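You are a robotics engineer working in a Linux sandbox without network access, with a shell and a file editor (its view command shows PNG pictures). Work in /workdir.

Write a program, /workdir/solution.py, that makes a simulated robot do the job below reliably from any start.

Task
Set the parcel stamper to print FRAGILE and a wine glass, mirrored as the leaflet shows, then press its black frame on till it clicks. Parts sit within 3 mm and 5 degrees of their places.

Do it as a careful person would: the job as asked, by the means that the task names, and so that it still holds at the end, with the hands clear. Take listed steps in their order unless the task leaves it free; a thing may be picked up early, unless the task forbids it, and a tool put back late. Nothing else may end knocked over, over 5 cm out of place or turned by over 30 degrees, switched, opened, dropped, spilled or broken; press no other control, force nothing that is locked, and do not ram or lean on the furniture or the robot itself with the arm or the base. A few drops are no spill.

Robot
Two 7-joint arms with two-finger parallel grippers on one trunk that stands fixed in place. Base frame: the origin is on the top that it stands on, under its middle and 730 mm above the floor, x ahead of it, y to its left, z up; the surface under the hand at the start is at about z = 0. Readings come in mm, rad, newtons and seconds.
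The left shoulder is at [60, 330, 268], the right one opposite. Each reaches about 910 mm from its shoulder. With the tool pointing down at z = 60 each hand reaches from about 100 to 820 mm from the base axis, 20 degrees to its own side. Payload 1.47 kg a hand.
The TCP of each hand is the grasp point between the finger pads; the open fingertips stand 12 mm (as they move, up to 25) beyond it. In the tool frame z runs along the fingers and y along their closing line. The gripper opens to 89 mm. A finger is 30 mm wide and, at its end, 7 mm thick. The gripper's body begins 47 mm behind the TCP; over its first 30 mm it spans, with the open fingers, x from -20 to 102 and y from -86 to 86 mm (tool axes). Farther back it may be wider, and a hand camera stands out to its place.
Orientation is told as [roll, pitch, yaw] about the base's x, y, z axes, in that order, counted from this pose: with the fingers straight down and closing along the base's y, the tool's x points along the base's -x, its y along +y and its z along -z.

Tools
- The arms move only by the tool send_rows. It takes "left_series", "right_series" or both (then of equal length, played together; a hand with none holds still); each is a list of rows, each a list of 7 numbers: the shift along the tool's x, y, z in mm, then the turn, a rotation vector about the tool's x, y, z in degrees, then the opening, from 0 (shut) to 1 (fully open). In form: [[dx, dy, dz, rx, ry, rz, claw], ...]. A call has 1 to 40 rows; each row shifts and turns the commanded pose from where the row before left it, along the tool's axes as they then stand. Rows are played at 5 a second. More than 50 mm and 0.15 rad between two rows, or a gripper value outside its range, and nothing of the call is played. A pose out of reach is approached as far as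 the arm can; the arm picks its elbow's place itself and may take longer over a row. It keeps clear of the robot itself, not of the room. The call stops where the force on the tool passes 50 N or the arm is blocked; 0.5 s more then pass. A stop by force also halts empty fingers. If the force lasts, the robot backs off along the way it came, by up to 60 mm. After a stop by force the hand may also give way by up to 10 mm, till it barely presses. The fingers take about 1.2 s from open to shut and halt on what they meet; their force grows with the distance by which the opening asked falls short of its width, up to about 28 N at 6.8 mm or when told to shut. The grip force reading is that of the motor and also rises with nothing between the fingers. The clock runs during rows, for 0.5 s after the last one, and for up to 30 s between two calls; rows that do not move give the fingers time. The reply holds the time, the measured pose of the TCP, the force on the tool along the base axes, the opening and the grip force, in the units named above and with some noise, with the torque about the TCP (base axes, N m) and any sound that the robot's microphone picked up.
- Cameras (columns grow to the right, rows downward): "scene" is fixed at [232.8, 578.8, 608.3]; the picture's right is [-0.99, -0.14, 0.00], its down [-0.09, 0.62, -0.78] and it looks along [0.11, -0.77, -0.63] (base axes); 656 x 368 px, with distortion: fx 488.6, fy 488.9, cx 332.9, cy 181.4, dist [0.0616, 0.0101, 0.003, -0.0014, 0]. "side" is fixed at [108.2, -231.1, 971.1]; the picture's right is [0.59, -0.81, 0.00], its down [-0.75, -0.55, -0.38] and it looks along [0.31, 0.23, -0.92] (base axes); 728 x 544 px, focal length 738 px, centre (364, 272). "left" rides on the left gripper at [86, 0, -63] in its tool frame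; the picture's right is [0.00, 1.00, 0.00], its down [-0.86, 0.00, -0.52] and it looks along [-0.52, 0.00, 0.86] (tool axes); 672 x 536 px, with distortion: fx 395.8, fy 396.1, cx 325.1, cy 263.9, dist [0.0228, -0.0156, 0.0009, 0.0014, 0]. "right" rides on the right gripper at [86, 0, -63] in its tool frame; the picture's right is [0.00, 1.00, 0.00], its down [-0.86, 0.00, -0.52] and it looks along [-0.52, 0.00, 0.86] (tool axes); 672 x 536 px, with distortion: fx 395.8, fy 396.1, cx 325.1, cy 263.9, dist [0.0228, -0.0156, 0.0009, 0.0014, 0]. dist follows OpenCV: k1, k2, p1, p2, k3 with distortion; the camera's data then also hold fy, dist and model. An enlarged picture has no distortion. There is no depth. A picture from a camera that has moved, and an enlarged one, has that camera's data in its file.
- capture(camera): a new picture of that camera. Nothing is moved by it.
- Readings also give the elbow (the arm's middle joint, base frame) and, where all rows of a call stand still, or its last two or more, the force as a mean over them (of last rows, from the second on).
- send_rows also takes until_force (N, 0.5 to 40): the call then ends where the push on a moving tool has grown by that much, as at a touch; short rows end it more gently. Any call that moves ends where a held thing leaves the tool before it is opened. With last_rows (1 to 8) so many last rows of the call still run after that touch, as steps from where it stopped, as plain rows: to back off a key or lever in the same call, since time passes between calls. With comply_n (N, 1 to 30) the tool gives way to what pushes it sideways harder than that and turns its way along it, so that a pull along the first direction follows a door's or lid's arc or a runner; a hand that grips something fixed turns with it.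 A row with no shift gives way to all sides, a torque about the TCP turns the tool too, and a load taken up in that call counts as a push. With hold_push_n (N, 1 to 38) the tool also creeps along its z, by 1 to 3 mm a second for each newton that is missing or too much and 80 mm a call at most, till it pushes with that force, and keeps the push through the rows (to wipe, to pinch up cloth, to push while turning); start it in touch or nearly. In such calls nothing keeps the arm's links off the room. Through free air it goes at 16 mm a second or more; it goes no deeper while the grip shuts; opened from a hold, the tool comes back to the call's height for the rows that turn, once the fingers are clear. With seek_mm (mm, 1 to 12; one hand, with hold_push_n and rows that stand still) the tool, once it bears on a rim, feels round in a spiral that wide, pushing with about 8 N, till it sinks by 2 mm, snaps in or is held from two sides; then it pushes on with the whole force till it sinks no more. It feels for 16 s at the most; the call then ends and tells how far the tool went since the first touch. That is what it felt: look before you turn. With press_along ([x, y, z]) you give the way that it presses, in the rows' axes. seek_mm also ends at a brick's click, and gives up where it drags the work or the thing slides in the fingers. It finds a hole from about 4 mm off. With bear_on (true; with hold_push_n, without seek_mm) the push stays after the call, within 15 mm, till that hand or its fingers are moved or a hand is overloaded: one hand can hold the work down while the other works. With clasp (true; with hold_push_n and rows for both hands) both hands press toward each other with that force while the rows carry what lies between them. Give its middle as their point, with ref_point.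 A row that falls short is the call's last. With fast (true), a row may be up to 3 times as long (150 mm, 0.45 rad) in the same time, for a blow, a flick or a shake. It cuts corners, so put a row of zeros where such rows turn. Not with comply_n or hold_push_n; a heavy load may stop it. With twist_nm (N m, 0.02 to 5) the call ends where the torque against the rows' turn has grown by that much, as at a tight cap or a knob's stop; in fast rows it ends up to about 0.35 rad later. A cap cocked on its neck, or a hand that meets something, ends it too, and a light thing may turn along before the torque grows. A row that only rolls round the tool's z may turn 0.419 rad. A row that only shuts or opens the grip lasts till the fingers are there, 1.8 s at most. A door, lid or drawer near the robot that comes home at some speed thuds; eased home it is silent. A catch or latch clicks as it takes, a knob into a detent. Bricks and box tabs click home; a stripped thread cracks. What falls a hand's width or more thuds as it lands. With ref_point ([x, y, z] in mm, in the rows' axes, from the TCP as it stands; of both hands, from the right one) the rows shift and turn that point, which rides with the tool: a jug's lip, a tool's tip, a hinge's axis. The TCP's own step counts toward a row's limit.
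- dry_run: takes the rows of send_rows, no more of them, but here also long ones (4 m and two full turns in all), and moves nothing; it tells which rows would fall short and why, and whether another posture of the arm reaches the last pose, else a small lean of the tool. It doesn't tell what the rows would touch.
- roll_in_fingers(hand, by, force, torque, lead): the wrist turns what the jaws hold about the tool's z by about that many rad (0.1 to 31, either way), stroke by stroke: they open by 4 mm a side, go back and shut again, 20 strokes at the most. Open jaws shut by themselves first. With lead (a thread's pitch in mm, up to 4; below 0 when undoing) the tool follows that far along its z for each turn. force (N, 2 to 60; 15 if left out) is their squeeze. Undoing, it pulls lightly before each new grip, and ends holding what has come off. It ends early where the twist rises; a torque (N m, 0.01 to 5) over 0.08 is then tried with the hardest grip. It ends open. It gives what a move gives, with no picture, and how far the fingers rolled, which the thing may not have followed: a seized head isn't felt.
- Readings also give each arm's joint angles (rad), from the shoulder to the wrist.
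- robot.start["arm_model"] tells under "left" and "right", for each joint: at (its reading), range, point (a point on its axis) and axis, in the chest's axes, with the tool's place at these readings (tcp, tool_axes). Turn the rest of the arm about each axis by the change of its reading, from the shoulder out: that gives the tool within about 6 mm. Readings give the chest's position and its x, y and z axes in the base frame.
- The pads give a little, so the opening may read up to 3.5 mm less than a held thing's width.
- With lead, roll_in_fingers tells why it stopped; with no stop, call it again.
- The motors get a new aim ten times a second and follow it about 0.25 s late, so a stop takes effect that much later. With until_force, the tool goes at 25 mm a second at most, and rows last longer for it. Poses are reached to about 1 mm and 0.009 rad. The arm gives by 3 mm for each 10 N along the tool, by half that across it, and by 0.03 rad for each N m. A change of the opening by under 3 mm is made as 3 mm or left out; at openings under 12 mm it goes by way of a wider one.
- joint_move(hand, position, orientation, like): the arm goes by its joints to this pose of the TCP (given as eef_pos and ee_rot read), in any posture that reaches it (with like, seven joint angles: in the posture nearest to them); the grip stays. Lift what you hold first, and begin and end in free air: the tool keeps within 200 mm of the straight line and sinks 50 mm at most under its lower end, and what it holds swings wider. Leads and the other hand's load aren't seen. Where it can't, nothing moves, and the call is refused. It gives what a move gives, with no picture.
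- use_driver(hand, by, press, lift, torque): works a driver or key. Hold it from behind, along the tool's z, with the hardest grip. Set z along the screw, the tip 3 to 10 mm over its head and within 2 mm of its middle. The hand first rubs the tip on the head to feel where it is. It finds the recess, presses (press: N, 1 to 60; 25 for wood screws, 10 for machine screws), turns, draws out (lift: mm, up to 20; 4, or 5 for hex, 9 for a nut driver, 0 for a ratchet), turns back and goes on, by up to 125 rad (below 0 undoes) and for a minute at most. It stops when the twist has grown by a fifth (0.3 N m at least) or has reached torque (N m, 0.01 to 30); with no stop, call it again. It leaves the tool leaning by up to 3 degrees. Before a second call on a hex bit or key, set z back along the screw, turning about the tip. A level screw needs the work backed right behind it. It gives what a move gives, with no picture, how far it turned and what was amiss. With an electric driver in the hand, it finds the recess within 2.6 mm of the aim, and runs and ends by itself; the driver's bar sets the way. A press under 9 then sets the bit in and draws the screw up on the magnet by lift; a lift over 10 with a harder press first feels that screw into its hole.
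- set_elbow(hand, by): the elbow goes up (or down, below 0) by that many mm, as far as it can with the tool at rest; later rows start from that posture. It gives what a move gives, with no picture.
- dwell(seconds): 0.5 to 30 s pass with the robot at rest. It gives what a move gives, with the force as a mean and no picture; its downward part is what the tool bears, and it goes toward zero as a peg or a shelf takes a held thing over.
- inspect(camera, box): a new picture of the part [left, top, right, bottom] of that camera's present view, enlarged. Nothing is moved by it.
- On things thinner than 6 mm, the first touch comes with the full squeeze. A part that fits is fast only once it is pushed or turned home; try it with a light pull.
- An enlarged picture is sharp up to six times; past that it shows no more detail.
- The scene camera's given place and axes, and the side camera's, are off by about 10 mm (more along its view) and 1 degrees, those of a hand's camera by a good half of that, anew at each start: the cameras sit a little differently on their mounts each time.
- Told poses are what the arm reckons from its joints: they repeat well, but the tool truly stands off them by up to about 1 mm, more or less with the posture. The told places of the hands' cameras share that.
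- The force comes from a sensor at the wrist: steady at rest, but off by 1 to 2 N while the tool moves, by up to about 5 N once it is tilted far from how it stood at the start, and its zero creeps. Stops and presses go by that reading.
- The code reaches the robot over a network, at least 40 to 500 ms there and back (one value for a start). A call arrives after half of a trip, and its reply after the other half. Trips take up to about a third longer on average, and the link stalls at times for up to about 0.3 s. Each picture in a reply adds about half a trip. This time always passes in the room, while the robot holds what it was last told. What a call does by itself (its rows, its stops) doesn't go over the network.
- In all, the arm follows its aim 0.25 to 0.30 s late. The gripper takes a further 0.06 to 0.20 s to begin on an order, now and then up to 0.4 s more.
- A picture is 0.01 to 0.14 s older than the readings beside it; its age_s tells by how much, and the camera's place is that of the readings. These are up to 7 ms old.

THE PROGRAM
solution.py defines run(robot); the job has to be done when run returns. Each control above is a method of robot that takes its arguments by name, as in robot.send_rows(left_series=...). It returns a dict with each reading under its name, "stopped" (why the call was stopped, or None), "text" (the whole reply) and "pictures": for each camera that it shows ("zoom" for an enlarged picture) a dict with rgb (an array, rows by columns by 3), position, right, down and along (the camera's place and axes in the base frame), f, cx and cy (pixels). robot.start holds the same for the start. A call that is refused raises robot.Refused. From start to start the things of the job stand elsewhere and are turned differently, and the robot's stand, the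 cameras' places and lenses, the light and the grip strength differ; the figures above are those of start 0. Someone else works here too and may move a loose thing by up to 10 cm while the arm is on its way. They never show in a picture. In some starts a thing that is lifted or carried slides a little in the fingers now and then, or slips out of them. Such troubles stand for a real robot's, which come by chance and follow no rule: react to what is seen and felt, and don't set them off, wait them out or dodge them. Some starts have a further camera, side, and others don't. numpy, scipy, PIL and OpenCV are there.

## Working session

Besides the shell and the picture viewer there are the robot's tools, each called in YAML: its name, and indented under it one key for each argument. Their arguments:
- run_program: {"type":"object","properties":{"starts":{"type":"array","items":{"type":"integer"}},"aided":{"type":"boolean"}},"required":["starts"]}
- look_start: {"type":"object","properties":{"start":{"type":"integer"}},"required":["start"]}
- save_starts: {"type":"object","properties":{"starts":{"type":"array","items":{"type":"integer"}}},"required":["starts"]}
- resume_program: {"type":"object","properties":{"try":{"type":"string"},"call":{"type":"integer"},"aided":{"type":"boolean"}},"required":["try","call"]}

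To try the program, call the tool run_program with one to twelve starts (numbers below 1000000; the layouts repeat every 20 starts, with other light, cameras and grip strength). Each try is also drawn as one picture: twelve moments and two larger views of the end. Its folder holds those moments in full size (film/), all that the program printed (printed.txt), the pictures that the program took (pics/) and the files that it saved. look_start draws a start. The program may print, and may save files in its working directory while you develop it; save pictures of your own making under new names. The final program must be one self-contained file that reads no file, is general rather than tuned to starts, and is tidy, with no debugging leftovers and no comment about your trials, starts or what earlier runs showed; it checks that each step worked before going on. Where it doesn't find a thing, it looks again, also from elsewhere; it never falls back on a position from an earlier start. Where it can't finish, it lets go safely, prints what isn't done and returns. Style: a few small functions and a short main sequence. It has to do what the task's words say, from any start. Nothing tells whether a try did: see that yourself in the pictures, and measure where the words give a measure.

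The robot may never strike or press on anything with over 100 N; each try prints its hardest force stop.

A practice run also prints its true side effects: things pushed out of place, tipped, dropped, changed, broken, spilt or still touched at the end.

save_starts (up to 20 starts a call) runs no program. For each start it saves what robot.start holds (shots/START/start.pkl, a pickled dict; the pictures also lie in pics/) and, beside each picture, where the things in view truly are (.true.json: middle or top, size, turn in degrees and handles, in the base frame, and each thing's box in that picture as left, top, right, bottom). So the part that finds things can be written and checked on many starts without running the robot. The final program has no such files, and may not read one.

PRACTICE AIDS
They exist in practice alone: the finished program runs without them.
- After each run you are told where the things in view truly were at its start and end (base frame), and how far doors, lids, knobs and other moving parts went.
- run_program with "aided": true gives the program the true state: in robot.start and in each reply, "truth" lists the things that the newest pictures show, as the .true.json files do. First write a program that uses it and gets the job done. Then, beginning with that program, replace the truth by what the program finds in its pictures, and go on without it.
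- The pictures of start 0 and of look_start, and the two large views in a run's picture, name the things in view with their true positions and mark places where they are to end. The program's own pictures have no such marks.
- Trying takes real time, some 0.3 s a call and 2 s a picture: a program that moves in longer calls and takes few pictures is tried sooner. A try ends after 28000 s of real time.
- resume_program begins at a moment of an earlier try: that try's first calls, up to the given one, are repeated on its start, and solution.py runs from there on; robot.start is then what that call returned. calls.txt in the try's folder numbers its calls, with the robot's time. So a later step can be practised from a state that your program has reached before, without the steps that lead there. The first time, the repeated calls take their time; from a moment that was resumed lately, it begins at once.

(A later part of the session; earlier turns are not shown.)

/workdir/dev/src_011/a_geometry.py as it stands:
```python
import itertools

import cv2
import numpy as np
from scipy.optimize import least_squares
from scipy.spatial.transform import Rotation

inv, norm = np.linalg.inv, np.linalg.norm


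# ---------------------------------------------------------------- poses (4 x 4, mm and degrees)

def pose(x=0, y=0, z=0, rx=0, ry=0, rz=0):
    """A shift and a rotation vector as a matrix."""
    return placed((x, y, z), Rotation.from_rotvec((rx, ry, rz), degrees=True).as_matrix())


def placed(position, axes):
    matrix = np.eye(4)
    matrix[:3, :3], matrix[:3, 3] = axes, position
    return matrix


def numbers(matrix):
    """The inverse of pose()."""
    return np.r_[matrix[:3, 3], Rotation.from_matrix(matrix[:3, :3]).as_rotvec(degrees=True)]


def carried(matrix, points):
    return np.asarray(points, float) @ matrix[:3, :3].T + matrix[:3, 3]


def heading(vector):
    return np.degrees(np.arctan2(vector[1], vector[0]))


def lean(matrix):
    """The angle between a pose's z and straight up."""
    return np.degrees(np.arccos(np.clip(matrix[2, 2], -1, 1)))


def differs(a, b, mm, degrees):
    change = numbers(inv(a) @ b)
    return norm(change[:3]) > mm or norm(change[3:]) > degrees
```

resume_program:
  try: "015_start8"
  call: 724

```text
start 8: the program ran to its end; ended at 1177 s after 72 calls; force stops 0; side effects: none; picture: runs/021_start8/film.png
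truly, at the start (base frame, mm): letter f block middle [477.0, 17.0, 21.0], turned 146.0 degrees; letter r block middle [344.0, -413.0, 21.0], turned -25.0 degrees; letter a block middle [302.0, 11.0, 21.0], turned 24.0 degrees; letter g block middle [455.0, -315.0, 21.0], turned 98.0 degrees; letter i block middle [347.0, 141.0, 21.0], turned 34.0 degrees; letter l block middle [335.0, -465.0, 21.0], turned 161.0 degrees; letter e block middle [381.0, 22.0, 21.0], turned -12.0 degrees; wine glass block middle [512.0, -310.0, 21.0], turned -51.0 degrees; retaining frame middle [460.0, -128.0, 12.0], turned -105.0 degrees; type holder middle [362.0, -180.0, 19.0], turned -90.0 degrees; green work board middle [372.0, -180.0, 9.0], turned -90.0 degrees; leaflet middle [637.0, -180.0, 133.0], turned -90.0 degrees; letter t block middle [277.0, -330.0, 21.0], turned -87.0 degrees; letter p block middle [432.0, -410.0, 21.0], turned 94.0 degrees; letter o block middle [302.0, 50.0, 21.0], turned -94.0 degrees; orange t-shirt middle [340.0, 341.0, 31.0], its own corners (two of the hem, then the upper outer ends) [[353.0, 307.0, 7.0], [357.0, 334.0, 1.0], [425.0, 399.0, 1.0], [238.0, 313.0, 1.0]], the middle of its top edge [322.0, 385.0, 2.0], 21% lying open
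truly, at the end (base frame, mm): letter f block middle [362.0, -254.0, 35.0], turned -90.0 degrees; letter r block middle [362.0, -233.0, 35.0], turned -90.0 degrees; letter a block middle [362.0, -212.0, 35.0], turned -91.0 degrees; letter g block middle [361.0, -191.0, 35.0], turned -90.0 degrees; letter i block middle [362.0, -169.0, 35.0], turned 90.0 degrees; letter l block middle [362.0, -149.0, 35.0], turned -90.0 degrees; letter e block middle [362.0, -128.0, 35.0], turned -90.0 degrees; wine glass block middle [362.0, -107.0, 35.0], turned -90.0 degrees; retaining frame middle [240.0, -183.0, 12.0], turned 97.0 degrees; type holder middle [362.0, -180.0, 19.0], turned -90.0 degrees; green work board middle [372.0, -181.0, 9.0], turned -90.0 degrees; letter t block middle [277.0, -331.0, 21.0], turned -87.0 degrees; letter o block middle [302.0, 49.0, 21.0], turned -94.0 degrees; letter p block middle [432.0, -411.0, 21.0], turned 94.0 degrees; red tape gun middle [251.0, 584.0, 29.0], turned 10.0 degrees; orange t-shirt middle [340.0, 341.0, 31.0], its own corners (two of the hem, then the upper outer ends) [[353.0, 307.0, 7.0], [357.0, 334.0, 1.0], [425.0, 399.0, 1.0], [238.0, 313.0, 1.0]], the middle of its top edge [322.0, 385.0, 2.0], 21% lying open
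   seen ['T'] q0.90 [ 278. -331.   21.] -87 lean 0 ov 1
pick frame None t 1100.9 FAILED gap 16.1 at [ 260. -132.   70.] wrist 115 call 17 ov 1
pick frame ('', 4, 48.5) t 1123.0 FAILED gap 48.3 at [ 302. -120.   77.] wrist -64 call 32 ov 3
pick frame ('', 0, 53) t 1131.4 FAILED gap 53.2 at [ 290. -172.   95.] wrist -64 call 42 ov 5
pick frame ('', 5, 53) t 1152.9 FAILED gap 53.2 at [ 292. -181.   78.] wrist 94 call 56 ov 7
pick frame ('', 6, 53) t 1177.3 FAILED gap 53.2 at [ 264. -157.   76.] wrist 97 call 71 ov 9 Traceback (most recent call last):
  File "solution.py", line 1100, in run
    put(hand, bench, 'frame'); press_frame(hand, bench); end = [is_seated(hand, bench, n) for n in SEATS]
    ~~~^^^^^^^^^^^^^^^^^^^^^^
  File "solution.py", line 953, in put
    raise Unfinished(f"{name} couldn't be put in place")
<run_path>.Unfinished: frame couldn't be put in place
```

```bash
cd /workdir; wc -l src/*.py; ls runs | tail -12
```

```text
   46 src/a_geometry.py
   86 src/b_shapes.py
  184 src/c_vision.py
  168 src/d_hand.py
  202 src/e_bench.py
  201 src/f_handling.py
  127 src/g_job.py
 1014 total
014_start5
014_start9
015_start0
015_start10
015_start18
015_start8
016_start0
017_start8
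018_start18
019_start18
020_start18
021_start8
```

```bash
cd /workdir; cat src/f_handling.py
```

```text
# ---------------------------------------------------------------- picking up and setting down

def grasp(cost, width, turn, pitch, along, height):
    """A way to hold a thing: (cost, width between the fingers, the tool's pose in the thing's frame)."""
    return cost, width, pose(rz=turn) @ pose(along, 0, height, rx=180) @ pose(ry=pitch) @ pose(z=-fingertip(width))


# Only the first two fit beside a block in the next pocket. The others serve to move, stand up or turn over a block.
GRASPS = {
    BLOCK: [grasp(0, 22, 0, 0, -5.5, 16), grasp(0, 22, 180, 0, 5.5, 16),
            *(grasp(2, 22, turn, 0, along, 16) for turn in (0, 180) for along in (-9, 0, 9)),
            *(grasp(2, 18, turn, 0, along, 15) for turn in (90, 270) for along in (-12, 0, 12)),
            *(grasp(4, 22, turn, -32, 7, 14.8) for turn in (0, 180)),
            *(grasp(4, 18, turn, -42, 4, 14) for turn in (90, 270)),
            *(grasp(6, 28, turn, 90 * side, 5 * side, 10) for turn in (0, 180) for side in (-1, 1)),
            *(grasp(6.5, 28, turn, 90 * side, side, 15) for turn in (0, 180) for side in (-1, 1)),
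            *(grasp(6, 18, turn, 101 * side, 4 * side, 13) for turn in (90, 270) for side in (-1, 1)),
            *(grasp(9, 28, turn, -122, 2, 12) for turn in (0, 180))],
    LUMP: [grasp(9 + height / 8 + abs(along) / 6 + (turn % 180 > 0) / 2, 36, turn, 0, along, height)
           for height in (3, 14, 28, 46) for turn in range(0, 360, 30) for along in (0, -6, 6, -12, 12)],
    FRAME: [grasp(abs(along) / 25, 44, turn, 0, along, 3) for turn in (0, 180) for along in (0, -25, 25, -50, 50)],
}
ATTEMPTS = 16
ELBOWROOM = 560  # from the holder's middle along the board; what stands farther out isn't known


def room(tool, gaps, bench, name=None):
    """How near the hand comes to the ground or to any thing but the named one: on its way in along its z, and while
    the fingers move between two gaps."""
    boxes = hand_boxes(max(gaps))
    corners = carried(tool, box_corners(boxes).reshape(-1, 3))
    points = np.vstack([carried(inv(tool) @ where, shape.points) for shape, where in bench.others(name)])
    points[:, 1], boxes[:4, 0, 1], boxes[:, 0, 2] = abs(points[:, 1]), min(gaps) / 2, -1000
    outside = np.maximum(boxes[:, None, 0] - points, points - boxes[:, None, 1]).max(2)
    outreach = abs(carried(inv(bench.holder), corners)[:, 0]).max()
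    return min(outside.min(), (corners[:, 2] - bench.ground(corners)).min(), ELBOWROOM - outreach)


def awkwardness(hand, tool, bench):
    """A cost for low parts of the hand far beyond the board's ends, a folded or stretched arm, and a twisted wrist."""
    corners = carried(inv(bench.holder) @ tool, box_corners(hand_boxes(30)).reshape(-1, 3))
    outreach = abs(corners[corners[:, 2] < 110, 0]).max(initial=0)
    stretch = norm(carried(tool, (0, 0, -247)) - hand.shoulder)
    excess = np.array([outreach - 410, 310 - stretch, stretch - 680, abs(hand.twists(tool)[0][0]) - 140])
    return np.maximum(excess, 0) @ (1 / 35, 1 / 60, 1 / 30, 1 / 50)


def grasps(hand, bench, name, shape, where, tried=(), limit=np.inf):
    """The grasps that have room, as (cost, number, opening), the cheapest first. Each earlier try adds to the cost."""
    options = []
    for (number, (cost, width, offset)), spare in itertools.product(enumerate(GRASPS[shape]), (9, 4.5)):
        tool, gaps = where @ offset, (16 if shape is LUMP else width, width + spare)
        if cost < limit and lean(tool) > 112 and (space := room(tool, gaps, bench, name)) > 0.8:
            cost += awkwardness(hand, tool, bench) + max(3 - space, 0) / 3 + (spare < 9) / 2 + 1.2 * tried.count(number)
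            options.append((cost, number, width + spare))
    return sorted(options)


def plan_grasp(hand, bench, name, tried):
    """The cheapest grasp that is in reach, as (number, opening, route), or None."""
    shape, where = bench.things[name]
    for _, number, opening in grasps(hand, bench, name, shape, where, tried):
        tool = where @ GRASPS[shape][number][2]
        if route := hand.route(bench, tool @ pose(z=-50), tool @ pose(z=-40), tool):
            return number, opening, route
    return None


def draw_clear(hand, bench, where):
    """Hook a finger behind the frame's outer rail and draw it away from the holder, so that it comes to lie flat."""
    away = bench.holder[:3, 1] * np.sign(carried(inv(bench.holder), where[:3, 3])[1])
    where = where @ pose(rz=180 * (where[:3, 1] @ away < 0))
    hook = where @ pose(0, 12, 11, rx=min(lean(where), 30)) @ pose(0, 4.5, fingertip(16) - 8)
    hand.grip(16)
    for tool in sorted((hook @ pose(x, rz=turn) @ DOWN for x in (0, -45, 45) for turn in (0, 180)),
                       key=lambda tool: awkwardness(hand, tool, bench)):
        if hand.travel(bench, tool @ pose(z=-40), tool) and hand.move(tool @ pose(z=-35)):
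            hand.move(tool, stride=2, until_force=3)
            hand.move(pose(*35 * away) @ hand.aim, stride=3, hold_push_n=2)
            hand.move(hand.aim @ pose(z=-40))
            return


def make_way(hand, bench, name):
    """For a thing that has no grasp: take a block as a mere lump, and draw the frame clear."""
    shape, where = bench.things.pop(name)
    if shape is BLOCK:
        bench.things[name] = LUMP, bench.holder @ pose(*carried(inv(bench.holder) @ where, (0, 0, 13))[:2])
    elif shape is FRAME:
        draw_clear(hand, bench, where)


def sight(hand, bench, name):
    """Look at a thing from where the hand is, and note its pose. Tells whether it and its neighbours are unmoved."""
    shape, where = bench.things.pop(name)
    picture = bench.mask(hand.look(carried(where, shape.corners.mean(0)), 70 if shape is BLOCK else 150))
    quality, seen = best_fit(shape, [[where]], picture, 8, LOOSE_BLOCK / 2)
    if quality < 0.5:
        return False
    seen = settled(shape, seen, picture, bench)
    bench.things[name] = shape, seen
    picture.hide(carried(seen, shape.corners))
    neighbours = [spot for spot in strays(picture) if norm(spot - seen[:3, 3]) < 55]
    return not differs(where, seen, 8, 12) and not any(identify(hand, bench, spot) for spot in neighbours)


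def pick(hand, bench, name, tried):
    """One attempt to take a thing. tried lists the grasps that have failed since the last one that held."""
    hand.home(bench)
    if not (plan := plan_grasp(hand, bench, name, tried)):
        return make_way(hand, bench, name)
    number, opening, route = plan
    tried.append(number)
    hand.grip(opening)
    if not hand.follow(route) or bench.things[name][0] is not LUMP and not sight(hand, bench, name):
        return
    shape, where = bench.things.pop(name)
    _, width, offset = GRASPS[shape][number]
    if hand.move(where @ offset @ pose(z=-40)):
        hand.move(where @ offset, stride=3, until_force=6)
    if not differs(hand.tool, where @ offset, 4, 2):
        hand.grip(0)
        hand.load = shape, inv(offset)
    if hand.holds() and hand.gap < width + 2 and hand.move(pose(z=30) @ hand.aim, stride=15):
        tried.clear()
    else:
        let_go(hand, opening)


def let_go(hand, opening):
    hand.load = None
    hand.grip(opening)
    hand.move(hand.aim @ pose(z=-40))


def fit_load(shape, tool, held, picture):
    """Fit a held thing, which may have slid or swung between the fingers. Returns (quality, pose)."""
    slides = list(itertools.product(range(-3, 10, 3), (-20, -10, -4, 0, 4, 10, 20)))
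    guesses = [[tool @ pose(x, 0, z + 20, ry=turn) @ pose(z=-20) @ held for z, turn in slides] for x in range(-6, 7, 3)]
    closing = abs(held[1, :3])
    return best_fit(shape, [[tool @ held], *guesses], picture, 0, np.r_[4 - 3 * closing, 0.3 + 6 * closing])


def measure_load(hand, bench, name):
    """Carry the load to the board beside its seat and see how it sits in the fingers. Tells whether that was seen."""
    shape, held = hand.load
    behind = shape is FRAME and carried(inv(bench.holder), hand.tool[:3, 3])[1] > 0
    turns = [180 * (held[0, 0] < 0)] if abs(held[0, 0]) > 0.95 else [0, 180]
    station = min((bench.holder @ pose(SEATS[name][0, 3], 75 if behind else -75, rz=turn) @ pose(rx=180) for turn in turns),
                  key=hand.twists)
    if shape is LUMP or not hand.travel(bench, station) or not hand.holds():
        return False
    picture = hand.look(carried(hand.tool @ held, shape.corners.mean(0)), 30 if shape is BLOCK else 150, depth=1)
    quality, seen = fit_load(shape, hand.tool, held, picture)
    if quality > 0.45:
        hand.load = shape, inv(hand.tool) @ seen
    return quality > 0.45


def free_spots(bench):
    """Places on the board that are near the holder and have room around them."""
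    spots = carried(bench.holder, [(x, y, 0) for x in range(-270, 271, 45) for y in range(-100, 101, 25)])
    return spots[np.argsort(norm(spots - bench.holder[:3, 3], axis=1) / 20 - np.minimum(bench.space(spots), 65))][:14]


def release_pose(hand):
    """The tool's pose over the origin that brings the load down nearly upright, or else on its side."""
    shape, held = hand.load
    options = []
    for pitch in range(-66, 67, 3):
        tool = resting(shape, pose(ry=pitch) @ DOWN @ held) @ inv(held)
        fall = max(0, 1.5 - carried(tool, box_corners(hand_boxes(hand.gap)))[..., 2].min())
        tilt = lean(tool @ held)
        options.append((min(tilt, 32 + abs(tilt - 95)) + 4 * fall, pose(z=fall) @ tool))
    return min(options, key=lambda option: option[0])[1]


def set_down(hand, bench):
    """Put the load on the board, at a new place and turn from which it can be taken in a better way."""
    def is_free(tool):
        load = carried(tool @ held, shape.points)
        on_board = (bench.ground(load) == BOARD_TOP).all()
        return on_board and bench.space(load).min() > 8 and room(tool, (hand.gap, opening), bench) > 1

    def cost(tool):
        following = grasps(hand, bench, None, shape, tool @ held, limit=6)
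        repeats = sum(not differs(tool, earlier, 60, 20) for earlier in bench.releases)
        return awkwardness(hand, tool, bench) + (following[0][0] if following else 10) + 2 * repeats

    (shape, held), opening, release = hand.load, hand.gap + 9, release_pose(hand)
    tools = [pose(*spot, rz=yaw) @ release for spot in free_spots(bench) for yaw in range(-90, 270, 45)]
    for tool in sorted(filter(is_free, tools), key=cost):
        if hand.travel(bench, tool, tool) and hand.move(pose(z=12) @ tool):
            bench.releases.append(tool)
            hand.move(pose(z=-48) @ tool, stride=1.6, until_force=4)
            let_go(hand, opening)
        if not hand.holds():
            return
    raise Unfinished("there is no room to set a part down")
```

```bash
cd /workdir; cat src/g_job.py; cat src/e_bench.py
```

```text
# ---------------------------------------------------------------- the job

def fits(hand, bench, name):
    """Whether the load can go to its seat as it is held. What looks the same either way round may be turned."""
    shape, held = hand.load
    for held in [held, held @ pose(rz=180)] if name in ("I", "frame") else [held]:
        tool = bench.holder @ SEATS[name] @ inv(held)
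        if lean(tool) > 150 and room(tool, (hand.gap, hand.gap + 8), bench) > 0.7 and hand.twists(tool)[0][0] < 170:
            hand.load = shape, held
            return True
    return False


def lower(hand, bench, name):
    """One attempt to lower the load onto its seat. It is let go only when it is well in; tells whether it was."""
    shape, held = hand.load
    target = bench.holder @ SEATS[name] @ inv(held)
    if not hand.travel(bench, target, target):
        return False
    picture = hand.look((bench.holder @ SEATS[name])[:3, 3], 60 if shape is BLOCK else 150)
    picture.cover(shape, hand.tool @ held)
    share, holder = refine(FILLED[bench.count], bench.holder, picture, np.array([1.5, 1.5, 0.7, 0.1, 0.1, 0.3]))
    target = pose(-0.4) @ (holder if share > 0.3 else bench.holder) @ SEATS[name] @ inv(held)  # the arm gives outward
    DBG_lower(hand, bench, name, picture, share, holder, target)
    if hand.move(pose(z=16 if shape is BLOCK else 22) @ target):
        hand.move(pose(z=-2) @ target, stride=1, until_force=10 if shape is BLOCK else 5)
        print("   first", (hand.tool - target)[:3, 3], (hand.stopped or "")[:70])
        for feel in ({}, {"seek_mm": 2}):
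            if hand.holds() and hand.tool[2, 3] - target[2, 3] > 5:
                hand.play([np.eye(4)] * 2, hold_push_n=12, **feel)
                print("   seek", feel, (hand.tool - target)[:3, 3], (hand.stopped or "")[:100])
    if hand.holds() and hand.tool[2, 3] - target[2, 3] < 5:
        let_go(hand, hand.gap + 8)
        return True
    hand.move(pose(z=30) @ hand.aim)
    return False


def is_seated(hand, bench, name):
    """Look down on the holder from home. Tells whether the thing is on its seat, the right way round."""
    hand.home(bench)
    seat = bench.holder @ SEATS[name]
    if name == "frame":
        quality, seen = best_fit(FRAME, [[seat]], hand.look(seat[:3, 3], 115), 6, np.array([2, 2, 2, 2, 1, 1]))
        return quality > 0.5 and not differs(seat, seen, 4, 3)
    picture = hand.look(carried(seat, (0, 0, 28)), 32)
    quality, seen = best_fit(PAD, [[seat]], picture, 5, np.array([2, 2, 1, 1, 1, 2]))
    sign, read = read_sign(seen, picture)
    return quality > 0.4 and sign == name and not differs(seat, seen if name == "I" else read, 3.5, 6)


def put(hand, bench, name):
    """Bring a block or the frame to its seat, by way of the board if it can't be taken the right way at once."""
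    before, taken, tried, bench.releases = view_holder(hand, bench), None, [], []
    for _ in range(ATTEMPTS):
        if not hand.holds():
            taken = find(hand, bench, name, before)
            pick(hand, bench, taken, tried)
        if hand.holds() and measure_load(hand, bench, name) and taken == name and fits(hand, bench, name):
            if lower(hand, bench, name) and is_seated(hand, bench, name):
                return
        elif hand.holds():
            set_down(hand, bench)
    raise Unfinished(f"{name} couldn't be put in place")


def clicked(hand):
    return hand.sounds.rfind("snap") > hand.sounds.rfind("pop")


def press_frame(hand, bench):
    """Press on both rails with the fingertips, harder and harder and giving way sideways, till the frame clicks."""
    hand.sounds = ""
    touch = bench.holder @ SEATS["frame"] @ pose(z=11, rz=180) @ pose(rx=180) @ pose(z=-fingertip(32))
    for along in (0, 50, -50, 0):
        hand.grip(32)
        if hand.travel(bench, touch @ pose(along)) and hand.move(touch @ pose(along, 0, -5)):
            rest = hand.force
            for _ in range(20):
                push = hand.force - rest
                if push[2] > (18 if clicked(hand) else 44):
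                    break
                hand.opening = hand.gap
                hand.play([inv(hand.aim) @ pose(*0.3 * push[:2], -1.4) @ hand.aim])
            print("   pressed", hand.force, (hand.tool - touch)[:3, 3], hand.sounds)
            hand.move(pose(z=50) @ hand.aim)
        if clicked(hand):
            return
    raise Unfinished("the frame didn't click")


def job(robot, hand, bench):
    Hand(robot, "left").travel(bench, pose(280, 520, 330) @ DOWN)
    calibrate(hand, bench)
    for along in (0, 265, -265):
        survey(hand, bench, along)
    for name in TEXT:
        put(hand, bench, name)
        bench.count += 1
    put(hand, bench, "frame")
    press_frame(hand, bench)
    if not all(is_seated(hand, bench, name) for name in SEATS):
        raise Unfinished("something has left its seat")


def give_up(hand, bench):
    """Put down what the hand holds, at the worst right where it is, and take the hand out of the way."""
    with contextlib.suppress(Unfinished, hand.robot.Refused):
        if hand.holds():
            set_down(hand, bench)
    with contextlib.suppress(hand.robot.Refused):
        if hand.holds():
            hand.move(pose(z=-hand.aim[2, 3]) @ hand.aim, stride=3, until_force=4)
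            let_go(hand, hand.gap + 9)
        hand.home(bench)


def run(robot):
    hand, bench = Hand(robot, "right"), Bench()
    try:
        job(robot, hand, bench)
        print("Done: FRAGILE and the wine glass are set, and the frame has clicked.")
    except (Unfinished, robot.Refused) as trouble:
        print(f"Not done, as {trouble}. Still to do: {', '.join(TEXT[bench.count:] + ['frame'])}.")
        give_up(hand, bench)


# ---------------------------------------------------------------- what stands where

class Unfinished(Exception):
    """The job can't be carried on."""


class Bench:
    """The holder's pose, how many blocks are in it, and (shape, pose) of each loose thing by its name."""

    def __init__(self):
        self.holder, self.count, self.things = None, 0, {}
        self.numbers, self.releases = itertools.count(1), []

    def unread(self):
        return [name for name in self.things if isinstance(name, int)]

    def along(self, point):
        return carried(inv(self.holder), point)[0]

    def ground(self, points):
        """The height of the table, the board or the leaflet that leans behind it."""
        if self.holder is None:
            return np.zeros(len(points))
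        x, y, _ = carried(inv(self.holder), points).T
        return np.maximum(BOARD_TOP * ((abs(x) < 350) & (abs(y - 10) < 145)), np.minimum((y - 168) / 0.56, 270))

    def others(self, name=None):
        loose = [thing for other, thing in self.things.items() if other != name]
        return [(FILLED[self.count], self.holder), (STOPS, self.holder), *loose]

    def space(self, points):
        """How far each point is from the nearest thing, seen from above."""
        outlines = np.vstack([carried(where, shape.points) for shape, where in self.others()])
        return KDTree(outlines[:, :2]).query(points[:, :2])[0]

    def mask(self, picture, name=None):
        """Hide all wooden things that are known but the named one."""
        for shape, where in self.others(name):
            if shape is not FRAME:
                picture.cover(shape, where)
        return picture


def fit_holder(picture, guess):
    """Find the holder by its and its stops' colour, then by its edges, which repeat from pocket to pocket."""
    where = search(NEST, [guess @ pose(rz=turn) for turn in range(-6, 7, 2)], picture, 35, 2)[0][1]
    fits = [refine(HOLDER, where @ pose(shift), picture, LOOSE, (4, 2.5, 1.5, 0.8, 0.4)) for shift in range(-12, 13, 4)]
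    return max(fits, key=lambda fit: fit[0])


def find_holder(hand, bench):
    """Look down on the table for the green board with the holder on it; the board also tells the colour cast."""
    for y in (-150, 100, -400):
        middle = np.array([350, y, BOARD_TOP])
        hand.travel(bench, hand.viewpoint(middle, 420, -90, 0))
        shot = hand.shoot()
        tints = tint(shot["rgb"]).reshape(-1, 2)
        hand.cast = np.median(tints[tints[:, 0] < np.percentile(tints[:, 0], 10) + 0.08], 0) - (-0.26, -0.17)
        picture = Picture(shot, hand.mount_error, hand.cast)
        where = search(BOARD, [pose(*middle, rz=yaw) for yaw in range(-150, -29, 5)], picture, 240, 4)[0][1]
        share, where = fit_holder(picture, where)
        if share > 0.45:
            return shot, where
    raise Unfinished("the holder wasn't found")


def solve_mount(sightings, holder):
    """The error of the camera's mount and the holder's pose that explain where each shot shows the holder."""
    def poses(values):
        return pose(*values[:6]), pose(*values[6:8], BOARD_TOP, rz=values[8])

    def misses(values):
        error, where = poses(values)
        rays = [carried(p, HOLDER.corners[:8]) for shot, seen in sightings for p in (inv(told_place(shot) @ error) @ where, seen)]
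        slopes = np.array([ray[:, :2] / ray[:, 2:] for ray in rays])
        return np.r_[300 * (slopes[::2] - slopes[1::2]).ravel(), values[:6] / (8, 8, 8, 0.8, 0.8, 0.8)]

    return poses(least_squares(misses, np.r_[np.zeros(6), holder[:2, 3], heading(holder[:, 0])], loss="soft_l1").x)


def calibrate(hand, bench):
    """Find the holder, then look at it from all sides to learn how the camera really sits on the hand."""
    shot, where = find_holder(hand, bench)
    sightings = [(shot, inv(told_place(shot)) @ where)]
    hand.mount_error, bench.holder = solve_mount(sightings, where)
    for along, distance, yaw, slant in ((0, 200, 0, 25), (45, 190, -90, 25), (0, 220, -180, 20), (-45, 190, -270, 25)):
        if hand.travel(bench, hand.viewpoint(carried(bench.holder, (along, 0, HOLDER_HEIGHT)), distance, yaw, slant)):
            shot = hand.shoot()
            picture = Picture(shot, hand.mount_error, hand.cast)
            share, where = fit_holder(picture, bench.holder)
            if share > 0.55:
                sightings.append((shot, inv(picture.camera) @ where))
                hand.mount_error, bench.holder = solve_mount(sightings, bench.holder)
    if len(sightings) < 3:
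        raise Unfinished("the holder couldn't be measured")


def strays(picture):
    """Places of wooden things of about a block's size in the part of a picture that isn't hidden."""
    scale = picture.scale(picture.point(picture.centre, 20))
    wood, red = (picture.maps[..., material] * (1 - picture.hidden) for material in (WOOD, RED))
    _, labels, stats, _ = cv2.connectedComponentsWithStats(np.uint8(wood + red > 0.5))
    wood = (wood + red / 2 * cv2.dilate(wood, np.ones((int(16 * scale),) * 2))) * (stats[labels, 4] < 7000 * scale ** 2)
    density = cv2.GaussianBlur(wood, (0, 0), 7 * scale)
    while density.max() > 0.35:
        pixel = cv2.minMaxLoc(density)[3]
        cv2.circle(density, pixel, int(22 * scale), 0, -1)
        yield picture.point(np.array(pixel), 20)


def settled(shape, where, picture, bench):
    """Slide a fit along the line of sight until it rests on the ground, and level it if it is nearly level."""
    middle = carried(where, shape.corners.mean(0))
    if lean(where) < 6:
        where = pose(*middle, rz=heading(where[:, 0])) @ pose(*-shape.corners.mean(0))
    corners = carried(where, shape.corners)
    excess = (corners[:, 2] - np.minimum(bench.ground(corners), BOARD_TOP)).min()
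    return pose(*picture.point(picture.pixels(middle), middle[2] - excess) - middle) @ where if excess < 7 else where


def identify(hand, bench, spot):
    """Fit a block at a spot and note it by its sign, or by a number if that can't be read. Tells whether it is one."""
    picture = hand.look(spot, 32)
    guesses = [[pose(*spot[:2], BOARD_TOP) @ attitude for attitude in family] for family in ATTITUDES]
    quality, where = best_fit(BLOCK, guesses, bench.mask(picture), 14, LOOSE_BLOCK)
    if quality > 0.55:
        name, where = read_sign(where, picture)
        bench.things[name or next(bench.numbers)] = BLOCK, settled(BLOCK, where, picture, bench)
    return quality > 0.55


def spot_frame(bench, picture, middle):
    guesses = [pose(*middle, rz=yaw) @ FRAME_ATTITUDES[k] for yaw in range(0, 180, 5) for k in (0, 3, 4)]
    rough = search(FRAME, guesses, picture, 220, 3)[0][1]
    place = pose(*carried(rough, (0, 0, 5))[:2], BOARD_TOP, rz=heading(rough[:, 0]))
    guesses = [[place @ pose(rz=turn) @ attitude for turn in range(-4, 5, 2)] for attitude in FRAME_ATTITUDES]
    quality, where = best_fit(FRAME, guesses, picture, 20, np.array([6, 6, 6, 5, 2, 4]), 1.5)
    if quality > 0.55 and (lean(where) < 15 or abs(carried(inv(bench.holder), where[:3, 3])[1]) < 130):
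        bench.things["frame"] = FRAME, settled(FRAME, where, picture, bench)


def survey(hand, bench, along):
    """Look down on a stretch of the board: forget what has gone from there, and note what is new."""
    middle = carried(bench.holder, (along, 0, 0))
    if not hand.travel(bench, hand.viewpoint(middle, 400, -90, max(along - 150, 0) / 10)):
        return
    picture = hand.look()
    for name, (shape, where) in list(bench.things.items()):
        if abs(bench.along(where[:3, 3]) - along) < 140 and search(shape, [where], picture, 3)[0][0] < 0.3:
            del bench.things[name]
    picture.hide(carried(bench.holder, LEAFLET))
    if "frame" not in bench.things:
        spot_frame(bench, picture, middle)
    for spot in strays(bench.mask(picture)):
        x, y, _ = carried(inv(bench.holder), spot)
        blocks = [carried(where, (0, 0, 14)) for shape, where in bench.things.values() if shape is BLOCK]
        if abs(x - along) < 145 and -260 < y < 185 and all(norm(block - spot) > 17 for block in blocks):
            identify(hand, bench, spot)


def view_holder(hand, bench):
    """Look down from home, follow the holder if it has shifted, and return its top with a pixel to the millimetre."""
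    hand.home(bench)
    hand.grip(31)
    picture = hand.look(carried(bench.holder, (0, 0, HOLDER_HEIGHT)), 125)
    freedom = np.array([3, 3, 0.01, 0.01, 0.01, 1])
    share, where = refine(FILLED[bench.count], bench.holder, picture, freedom, (4, 2.5, 1.5, 0.8, 0.4))
    if share > 0.5 and differs(where, bench.holder, 1.5, 0.7):
        bench.holder = where
    x, y = np.meshgrid(np.arange(-112, 113), np.arange(-32, 33))
    top = sampled(picture.rgb, picture.pixels(carried(bench.holder, np.dstack([x, y, np.full_like(x, 35)]))))
    return np.log(cv2.GaussianBlur(top, (0, 0), 1.5) + 10)


def spot_lump(hand, bench, before):
    """Note a block that has come to lie on the holder, by where its top has changed most."""
    change = view_holder(hand, bench) - before
    change = norm(change - np.median(change, (0, 1)), axis=2)
    _, most, _, (x, y) = cv2.minMaxLoc(cv2.GaussianBlur(change, (0, 0), 8, borderType=cv2.BORDER_CONSTANT))
    DBG_lump(hand, bench, change, most, x, y)
    if most > 0.15:
        bench.things[next(bench.numbers)] = LUMP, bench.holder @ pose(x - 112, y - 32)


def find(hand, bench, name, before):
    """Look for a thing, first near the hand, then all along the board and on the holder. Returns its name, or
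    the number of a block that can't be read as it lies but must be one of those that are missing."""
    for along in (np.clip(bench.along(hand.tool[:3, 3]), -330, 330), 0, 265, -265, 130, -130, 380, -380, None):
        missing = [sign for sign in TEXT[bench.count:] if sign not in bench.things]
        if name in bench.things or name in missing and len(bench.unread()) >= len(missing):
            break
        if along is not None:
            survey(hand, bench, along)
        elif name in missing:
            spot_lump(hand, bench, before)
    if name in bench.things:
        return name
    if name in TEXT and bench.unread():
        return bench.unread()[-1]
    raise Unfinished(f"{name} wasn't found")
```

```bash
cd /workdir; cat src/d_hand.py; cat src/a_geometry.py
```

```text
# ---------------------------------------------------------------- the hand

DOWN = pose(ry=180)  # the tool's axes when its orientation reads zero
OPEN, CRUISE = 88.8, 65  # the widest gap; the height that all of the hand and its load keep on their way


def fingertip(gap):
    return np.interp(gap, (32, 50, OPEN), (25, 22.8, 12.5))


def hand_boxes(gap):
    """Low and high corners of boxes around half a hand (y > 0): finger, knuckle, body, camera and wrist."""
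    tip, y = fingertip(gap), gap / 2
    return np.array([[(-15, y, -30), (15, y + 7, tip)], [(-15, y, -30), (15, y + 14, tip - 10)],
                     [(-15, y, -40), (15, y + 30, -12)], [(-15, y, -50), (15, y + 42, -30)],
                     [(-20, 0, -90), (20, min(y + 52, 86), -44)], [(20, 0, -90), (108, 24, -42)],
                     [(-57, 0, -300), (57, 60, -86)]])


def box_corners(boxes):
    """The eight corners of each box and of its mirror image."""
    corners = np.array([list(itertools.product(*box.T)) for box in boxes])
    return np.concatenate([corners, corners * (1, -1, 1)])


def between(start, end, twist):
    """Poses from start to end that turn by twist degrees about the vertical on the way."""
    swing = numbers(pose(rz=-twist) @ end @ inv(start))[3:]
    count = int(max(norm(end[:3, 3] - start[:3, 3]) / 80, np.hypot(twist, norm(swing)) / 16)) + 1
    return [placed(start[:3, 3] * (1 - t) + end[:3, 3] * t, (pose(rz=twist * t) @ pose(0, 0, 0, *swing * t) @ start)[:3, :3])
            for t in np.linspace(0, 1, count + 1)]


class Hand:
    """One arm with its gripper and camera. load is (shape, pose in the tool frame) of what it holds."""

    def __init__(self, robot, side):
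        self.robot, self.side = robot, side
        self.shoulder = np.array([60, 330 if side == "left" else -330, 268])
        self.opening, self.load, self.sounds = OPEN, None, ""
        self.note(robot.start)
        self.aim, self.homed = self.tool, None
        self.mount = inv(self.tool) @ told_place(robot.start["pictures"][side])
        self.mount_error, self.cast = np.eye(4), np.zeros(2)

    def note(self, reply):
        position, turn, self.gap, joints, force = (reply[f"{self.side}_{name}"] for name in (
            "eef_pos", "ee_rot", "finger_gap", "joint angles", "contact_force"))
        self.tool = placed(position, Rotation.from_euler("xyz", turn).as_matrix()) @ DOWN
        self.wrist, self.force, self.stopped = np.degrees(joints[6]), np.array(force), reply["stopped"]
        self.sounds += str(reply.get("heard", ""))

    def series(self, steps):
        return {f"{self.side}_series": [[*map(float, numbers(step)), self.opening / OPEN] for step in steps]}

    def play(self, steps, **options):
        """Send steps as rows, and keep track of the pose that the arm aims at."""
        for first in range(0, len(steps), 40):
            self.note(self.robot.send_rows(**self.series(steps[first:first + 40]), **options))
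            for step in steps[first:first + 40]:
                self.aim = self.aim @ step
            trust = 1 if self.stopped or "hold_push_n" in options or differs(self.aim, self.tool, 2, 1) else 0.4
            self.aim = self.aim @ pose(*numbers(inv(self.aim) @ self.tool) * trust)
            if self.stopped:
                return False
        return True

    def move(self, *waypoints, stride=40, **options):
        """Go straight from one pose to the next. Tells whether the tool arrived."""
        poses = [self.aim]
        for waypoint in waypoints:
            start, change = poses[-1], numbers(inv(poses[-1]) @ waypoint)
            count = int(max(norm(change[:3]) / stride, norm(change[3:]) / 8.2)) + 1
            poses += [start @ pose(*change * (k + 1) / count) for k in range(count)]
        steps = [inv(a) @ b for a, b in zip(poses, poses[1:])]
        return self.play(steps, **options) and not differs(self.tool, poses[-1], 4, 2)

    def grip(self, opening):
        self.opening = opening
        self.play([np.eye(4)])

    def raised(self, tool, bench):
        """The pose, lifted until the hand and its load are well above everything."""
        corners = box_corners(hand_boxes(32)).reshape(-1, 3)
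        if self.load:
            corners = np.vstack([corners, carried(self.load[1], self.load[0].corners)])
        corners = carried(tool, corners)
        return pose(z=max(0, (np.maximum(bench.ground(corners) + 20, CRUISE) - corners[:, 2]).max())) @ tool

    def holds(self):
        if self.gap < 12:
            self.load = None
        return self.load is not None

    def twists(self, target):
        """The two ways round to the target as (the last joint's likely angle, turn about the vertical), best first."""
        turn = Rotation.from_matrix((target @ inv(self.aim))[:3, :3]).as_quat()
        twist = (2 * heading(turn[[3, 2]]) + 180) % 360 - 180
        sweep = heading(target[:3, 3] - self.shoulder) - heading(self.aim[:3, 3] - self.shoulder)
        return sorted((abs(self.wrist + sweep - t), t) for t in (twist, twist - np.copysign(360, twist)))

    def route(self, bench, target, *onward):
        """Waypoints up, across and down to the target, but not below cruising height. None if the arm can't
        follow them, or can't go straight on from there."""
        for _, twist in self.twists(target):
            waypoints = [self.raised(tool, bench) for tool in between(self.aim, self.raised(target, bench), twist)]
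            poses = [self.aim, *waypoints, *onward]
            trial = self.robot.dry_run(**self.series(inv(a) @ b for a, b in zip(poses, poses[1:])))
            if "every row is in reach" in trial["text"]:
                return waypoints
        return None

    def follow(self, route):
        return (not differs(self.aim, route[0], 1, 1) or self.move(route[0])) and self.move(*route[1:])

    def travel(self, bench, target, *onward):
        """Follow a route to the target, if need be by way of home. Tells whether the hand got there."""
        route = self.route(bench, target, *onward) or self.home(bench) and self.route(bench, target, *onward)
        return bool(route) and self.follow(route)

    def swing(self, target):
        """Go to a pose by the joints, which brings the elbow back up. Tells whether the tool arrived."""
        like = [np.radians(heading(target[:3, 3] - self.shoulder)), -0.3, 0, 2.4, 0, 0.9, -0.9]
        turn = Rotation.from_matrix((target @ DOWN)[:3, :3]).as_euler("xyz").tolist()
        with contextlib.suppress(self.robot.Refused):
            self.note(self.robot.joint_move(hand=self.side, position=target[:3, 3].tolist(), orientation=turn, like=like))
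            self.aim = self.tool if differs(self.tool, target, 3, 2) else target
        return self.aim is target

    def home(self, bench):
        """Go to look down on the holder, if need be from higher up. Tells whether the arm is in its usual posture."""
        if bench.holder is None:
            return False
        target = self.viewpoint(carried(bench.holder, (0, 0, HOLDER_HEIGHT)), 270, -90, 0)
        if self.aim is self.homed:
            return True
        self.move(pose(z=max(0, 190 - self.aim[2, 3])) @ self.raised(self.aim, bench))
        if self.swing(target) or self.swing(pose(z=120) @ target) and self.swing(target):
            self.homed = target
        elif route := self.route(bench, target):
            self.follow(route)
        return self.aim is self.homed

    def viewpoint(self, point, distance, yaw, slant):
        """The tool's pose that shows a point clear of the fingers, seen slant degrees off the vertical."""
        tool = pose(rz=yaw) @ pose(ry=21 - slant) @ DOWN
        return pose(*point - carried(tool @ self.mount @ pose(rx=10), (0, 0, distance))) @ tool

    def shoot(self, point=None, radius=0):
        """An undistorted shot of the whole view, or of so many millimetres around a point."""
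        size, box = np.array([672, 536]), [0, 0, 672, 536]
        if point is not None:
            local = carried(inv(self.tool @ self.mount @ self.mount_error), point)
            half = size / 2 * min(radius * 396 / abs(local[2]) / 268, 1)
            middle = np.clip(local[:2] / local[2] * 396 + (325, 264), half, size - half)
            box = [int(edge) for edge in (*middle - half, *middle + half)]
        reply = self.robot.inspect(camera=self.side, box=box)
        return reply["pictures"]["zoom"]

    def look(self, point=None, radius=0, depth=30):
        """A picture in which the fingers are hidden, to the given depth from their faces toward the camera."""
        picture, boxes = Picture(self.shoot(point, radius), self.mount_error, self.cast), hand_boxes(self.gap)[:3]
        boxes[:, 0, 0] = boxes[:, 1, 0] - depth
        for corners in box_corners(boxes):
            picture.hide(carried(self.tool, corners), 0.2)
        return picture
import contextlib
import itertools

import cv2
import numpy as np
from scipy.optimize import least_squares
from scipy.spatial import KDTree
from scipy.spatial.transform import Rotation

inv, norm = np.linalg.inv, np.linalg.norm


# ---------------------------------------------------------------- poses (4 x 4, mm and degrees)

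def pose(x=0, y=0, z=0, rx=0, ry=0, rz=0):
    """A shift and a rotation vector as a matrix."""
    return placed((x, y, z), Rotation.from_rotvec((rx, ry, rz), degrees=True).as_matrix())


def placed(position, axes):
    matrix = np.eye(4)
    matrix[:3, :3], matrix[:3, 3] = axes, position
    return matrix


def numbers(matrix):
    """The inverse of pose()."""
    return np.r_[matrix[:3, 3], Rotation.from_matrix(matrix[:3, :3]).as_rotvec(degrees=True)]


def carried(matrix, points):
    return np.asarray(points, float) @ matrix[:3, :3].T + matrix[:3, 3]


def heading(vector):
    return np.degrees(np.arctan2(vector[1], vector[0]))


def lean(matrix):
    """The angle between a pose's z and straight up."""
    return np.degrees(np.arccos(np.clip(matrix[2, 2], -1, 1)))


def differs(a, b, mm, degrees):
    change = numbers(inv(a) @ b)
    return norm(change[:3]) > mm or norm(change[3:]) > degrees
```

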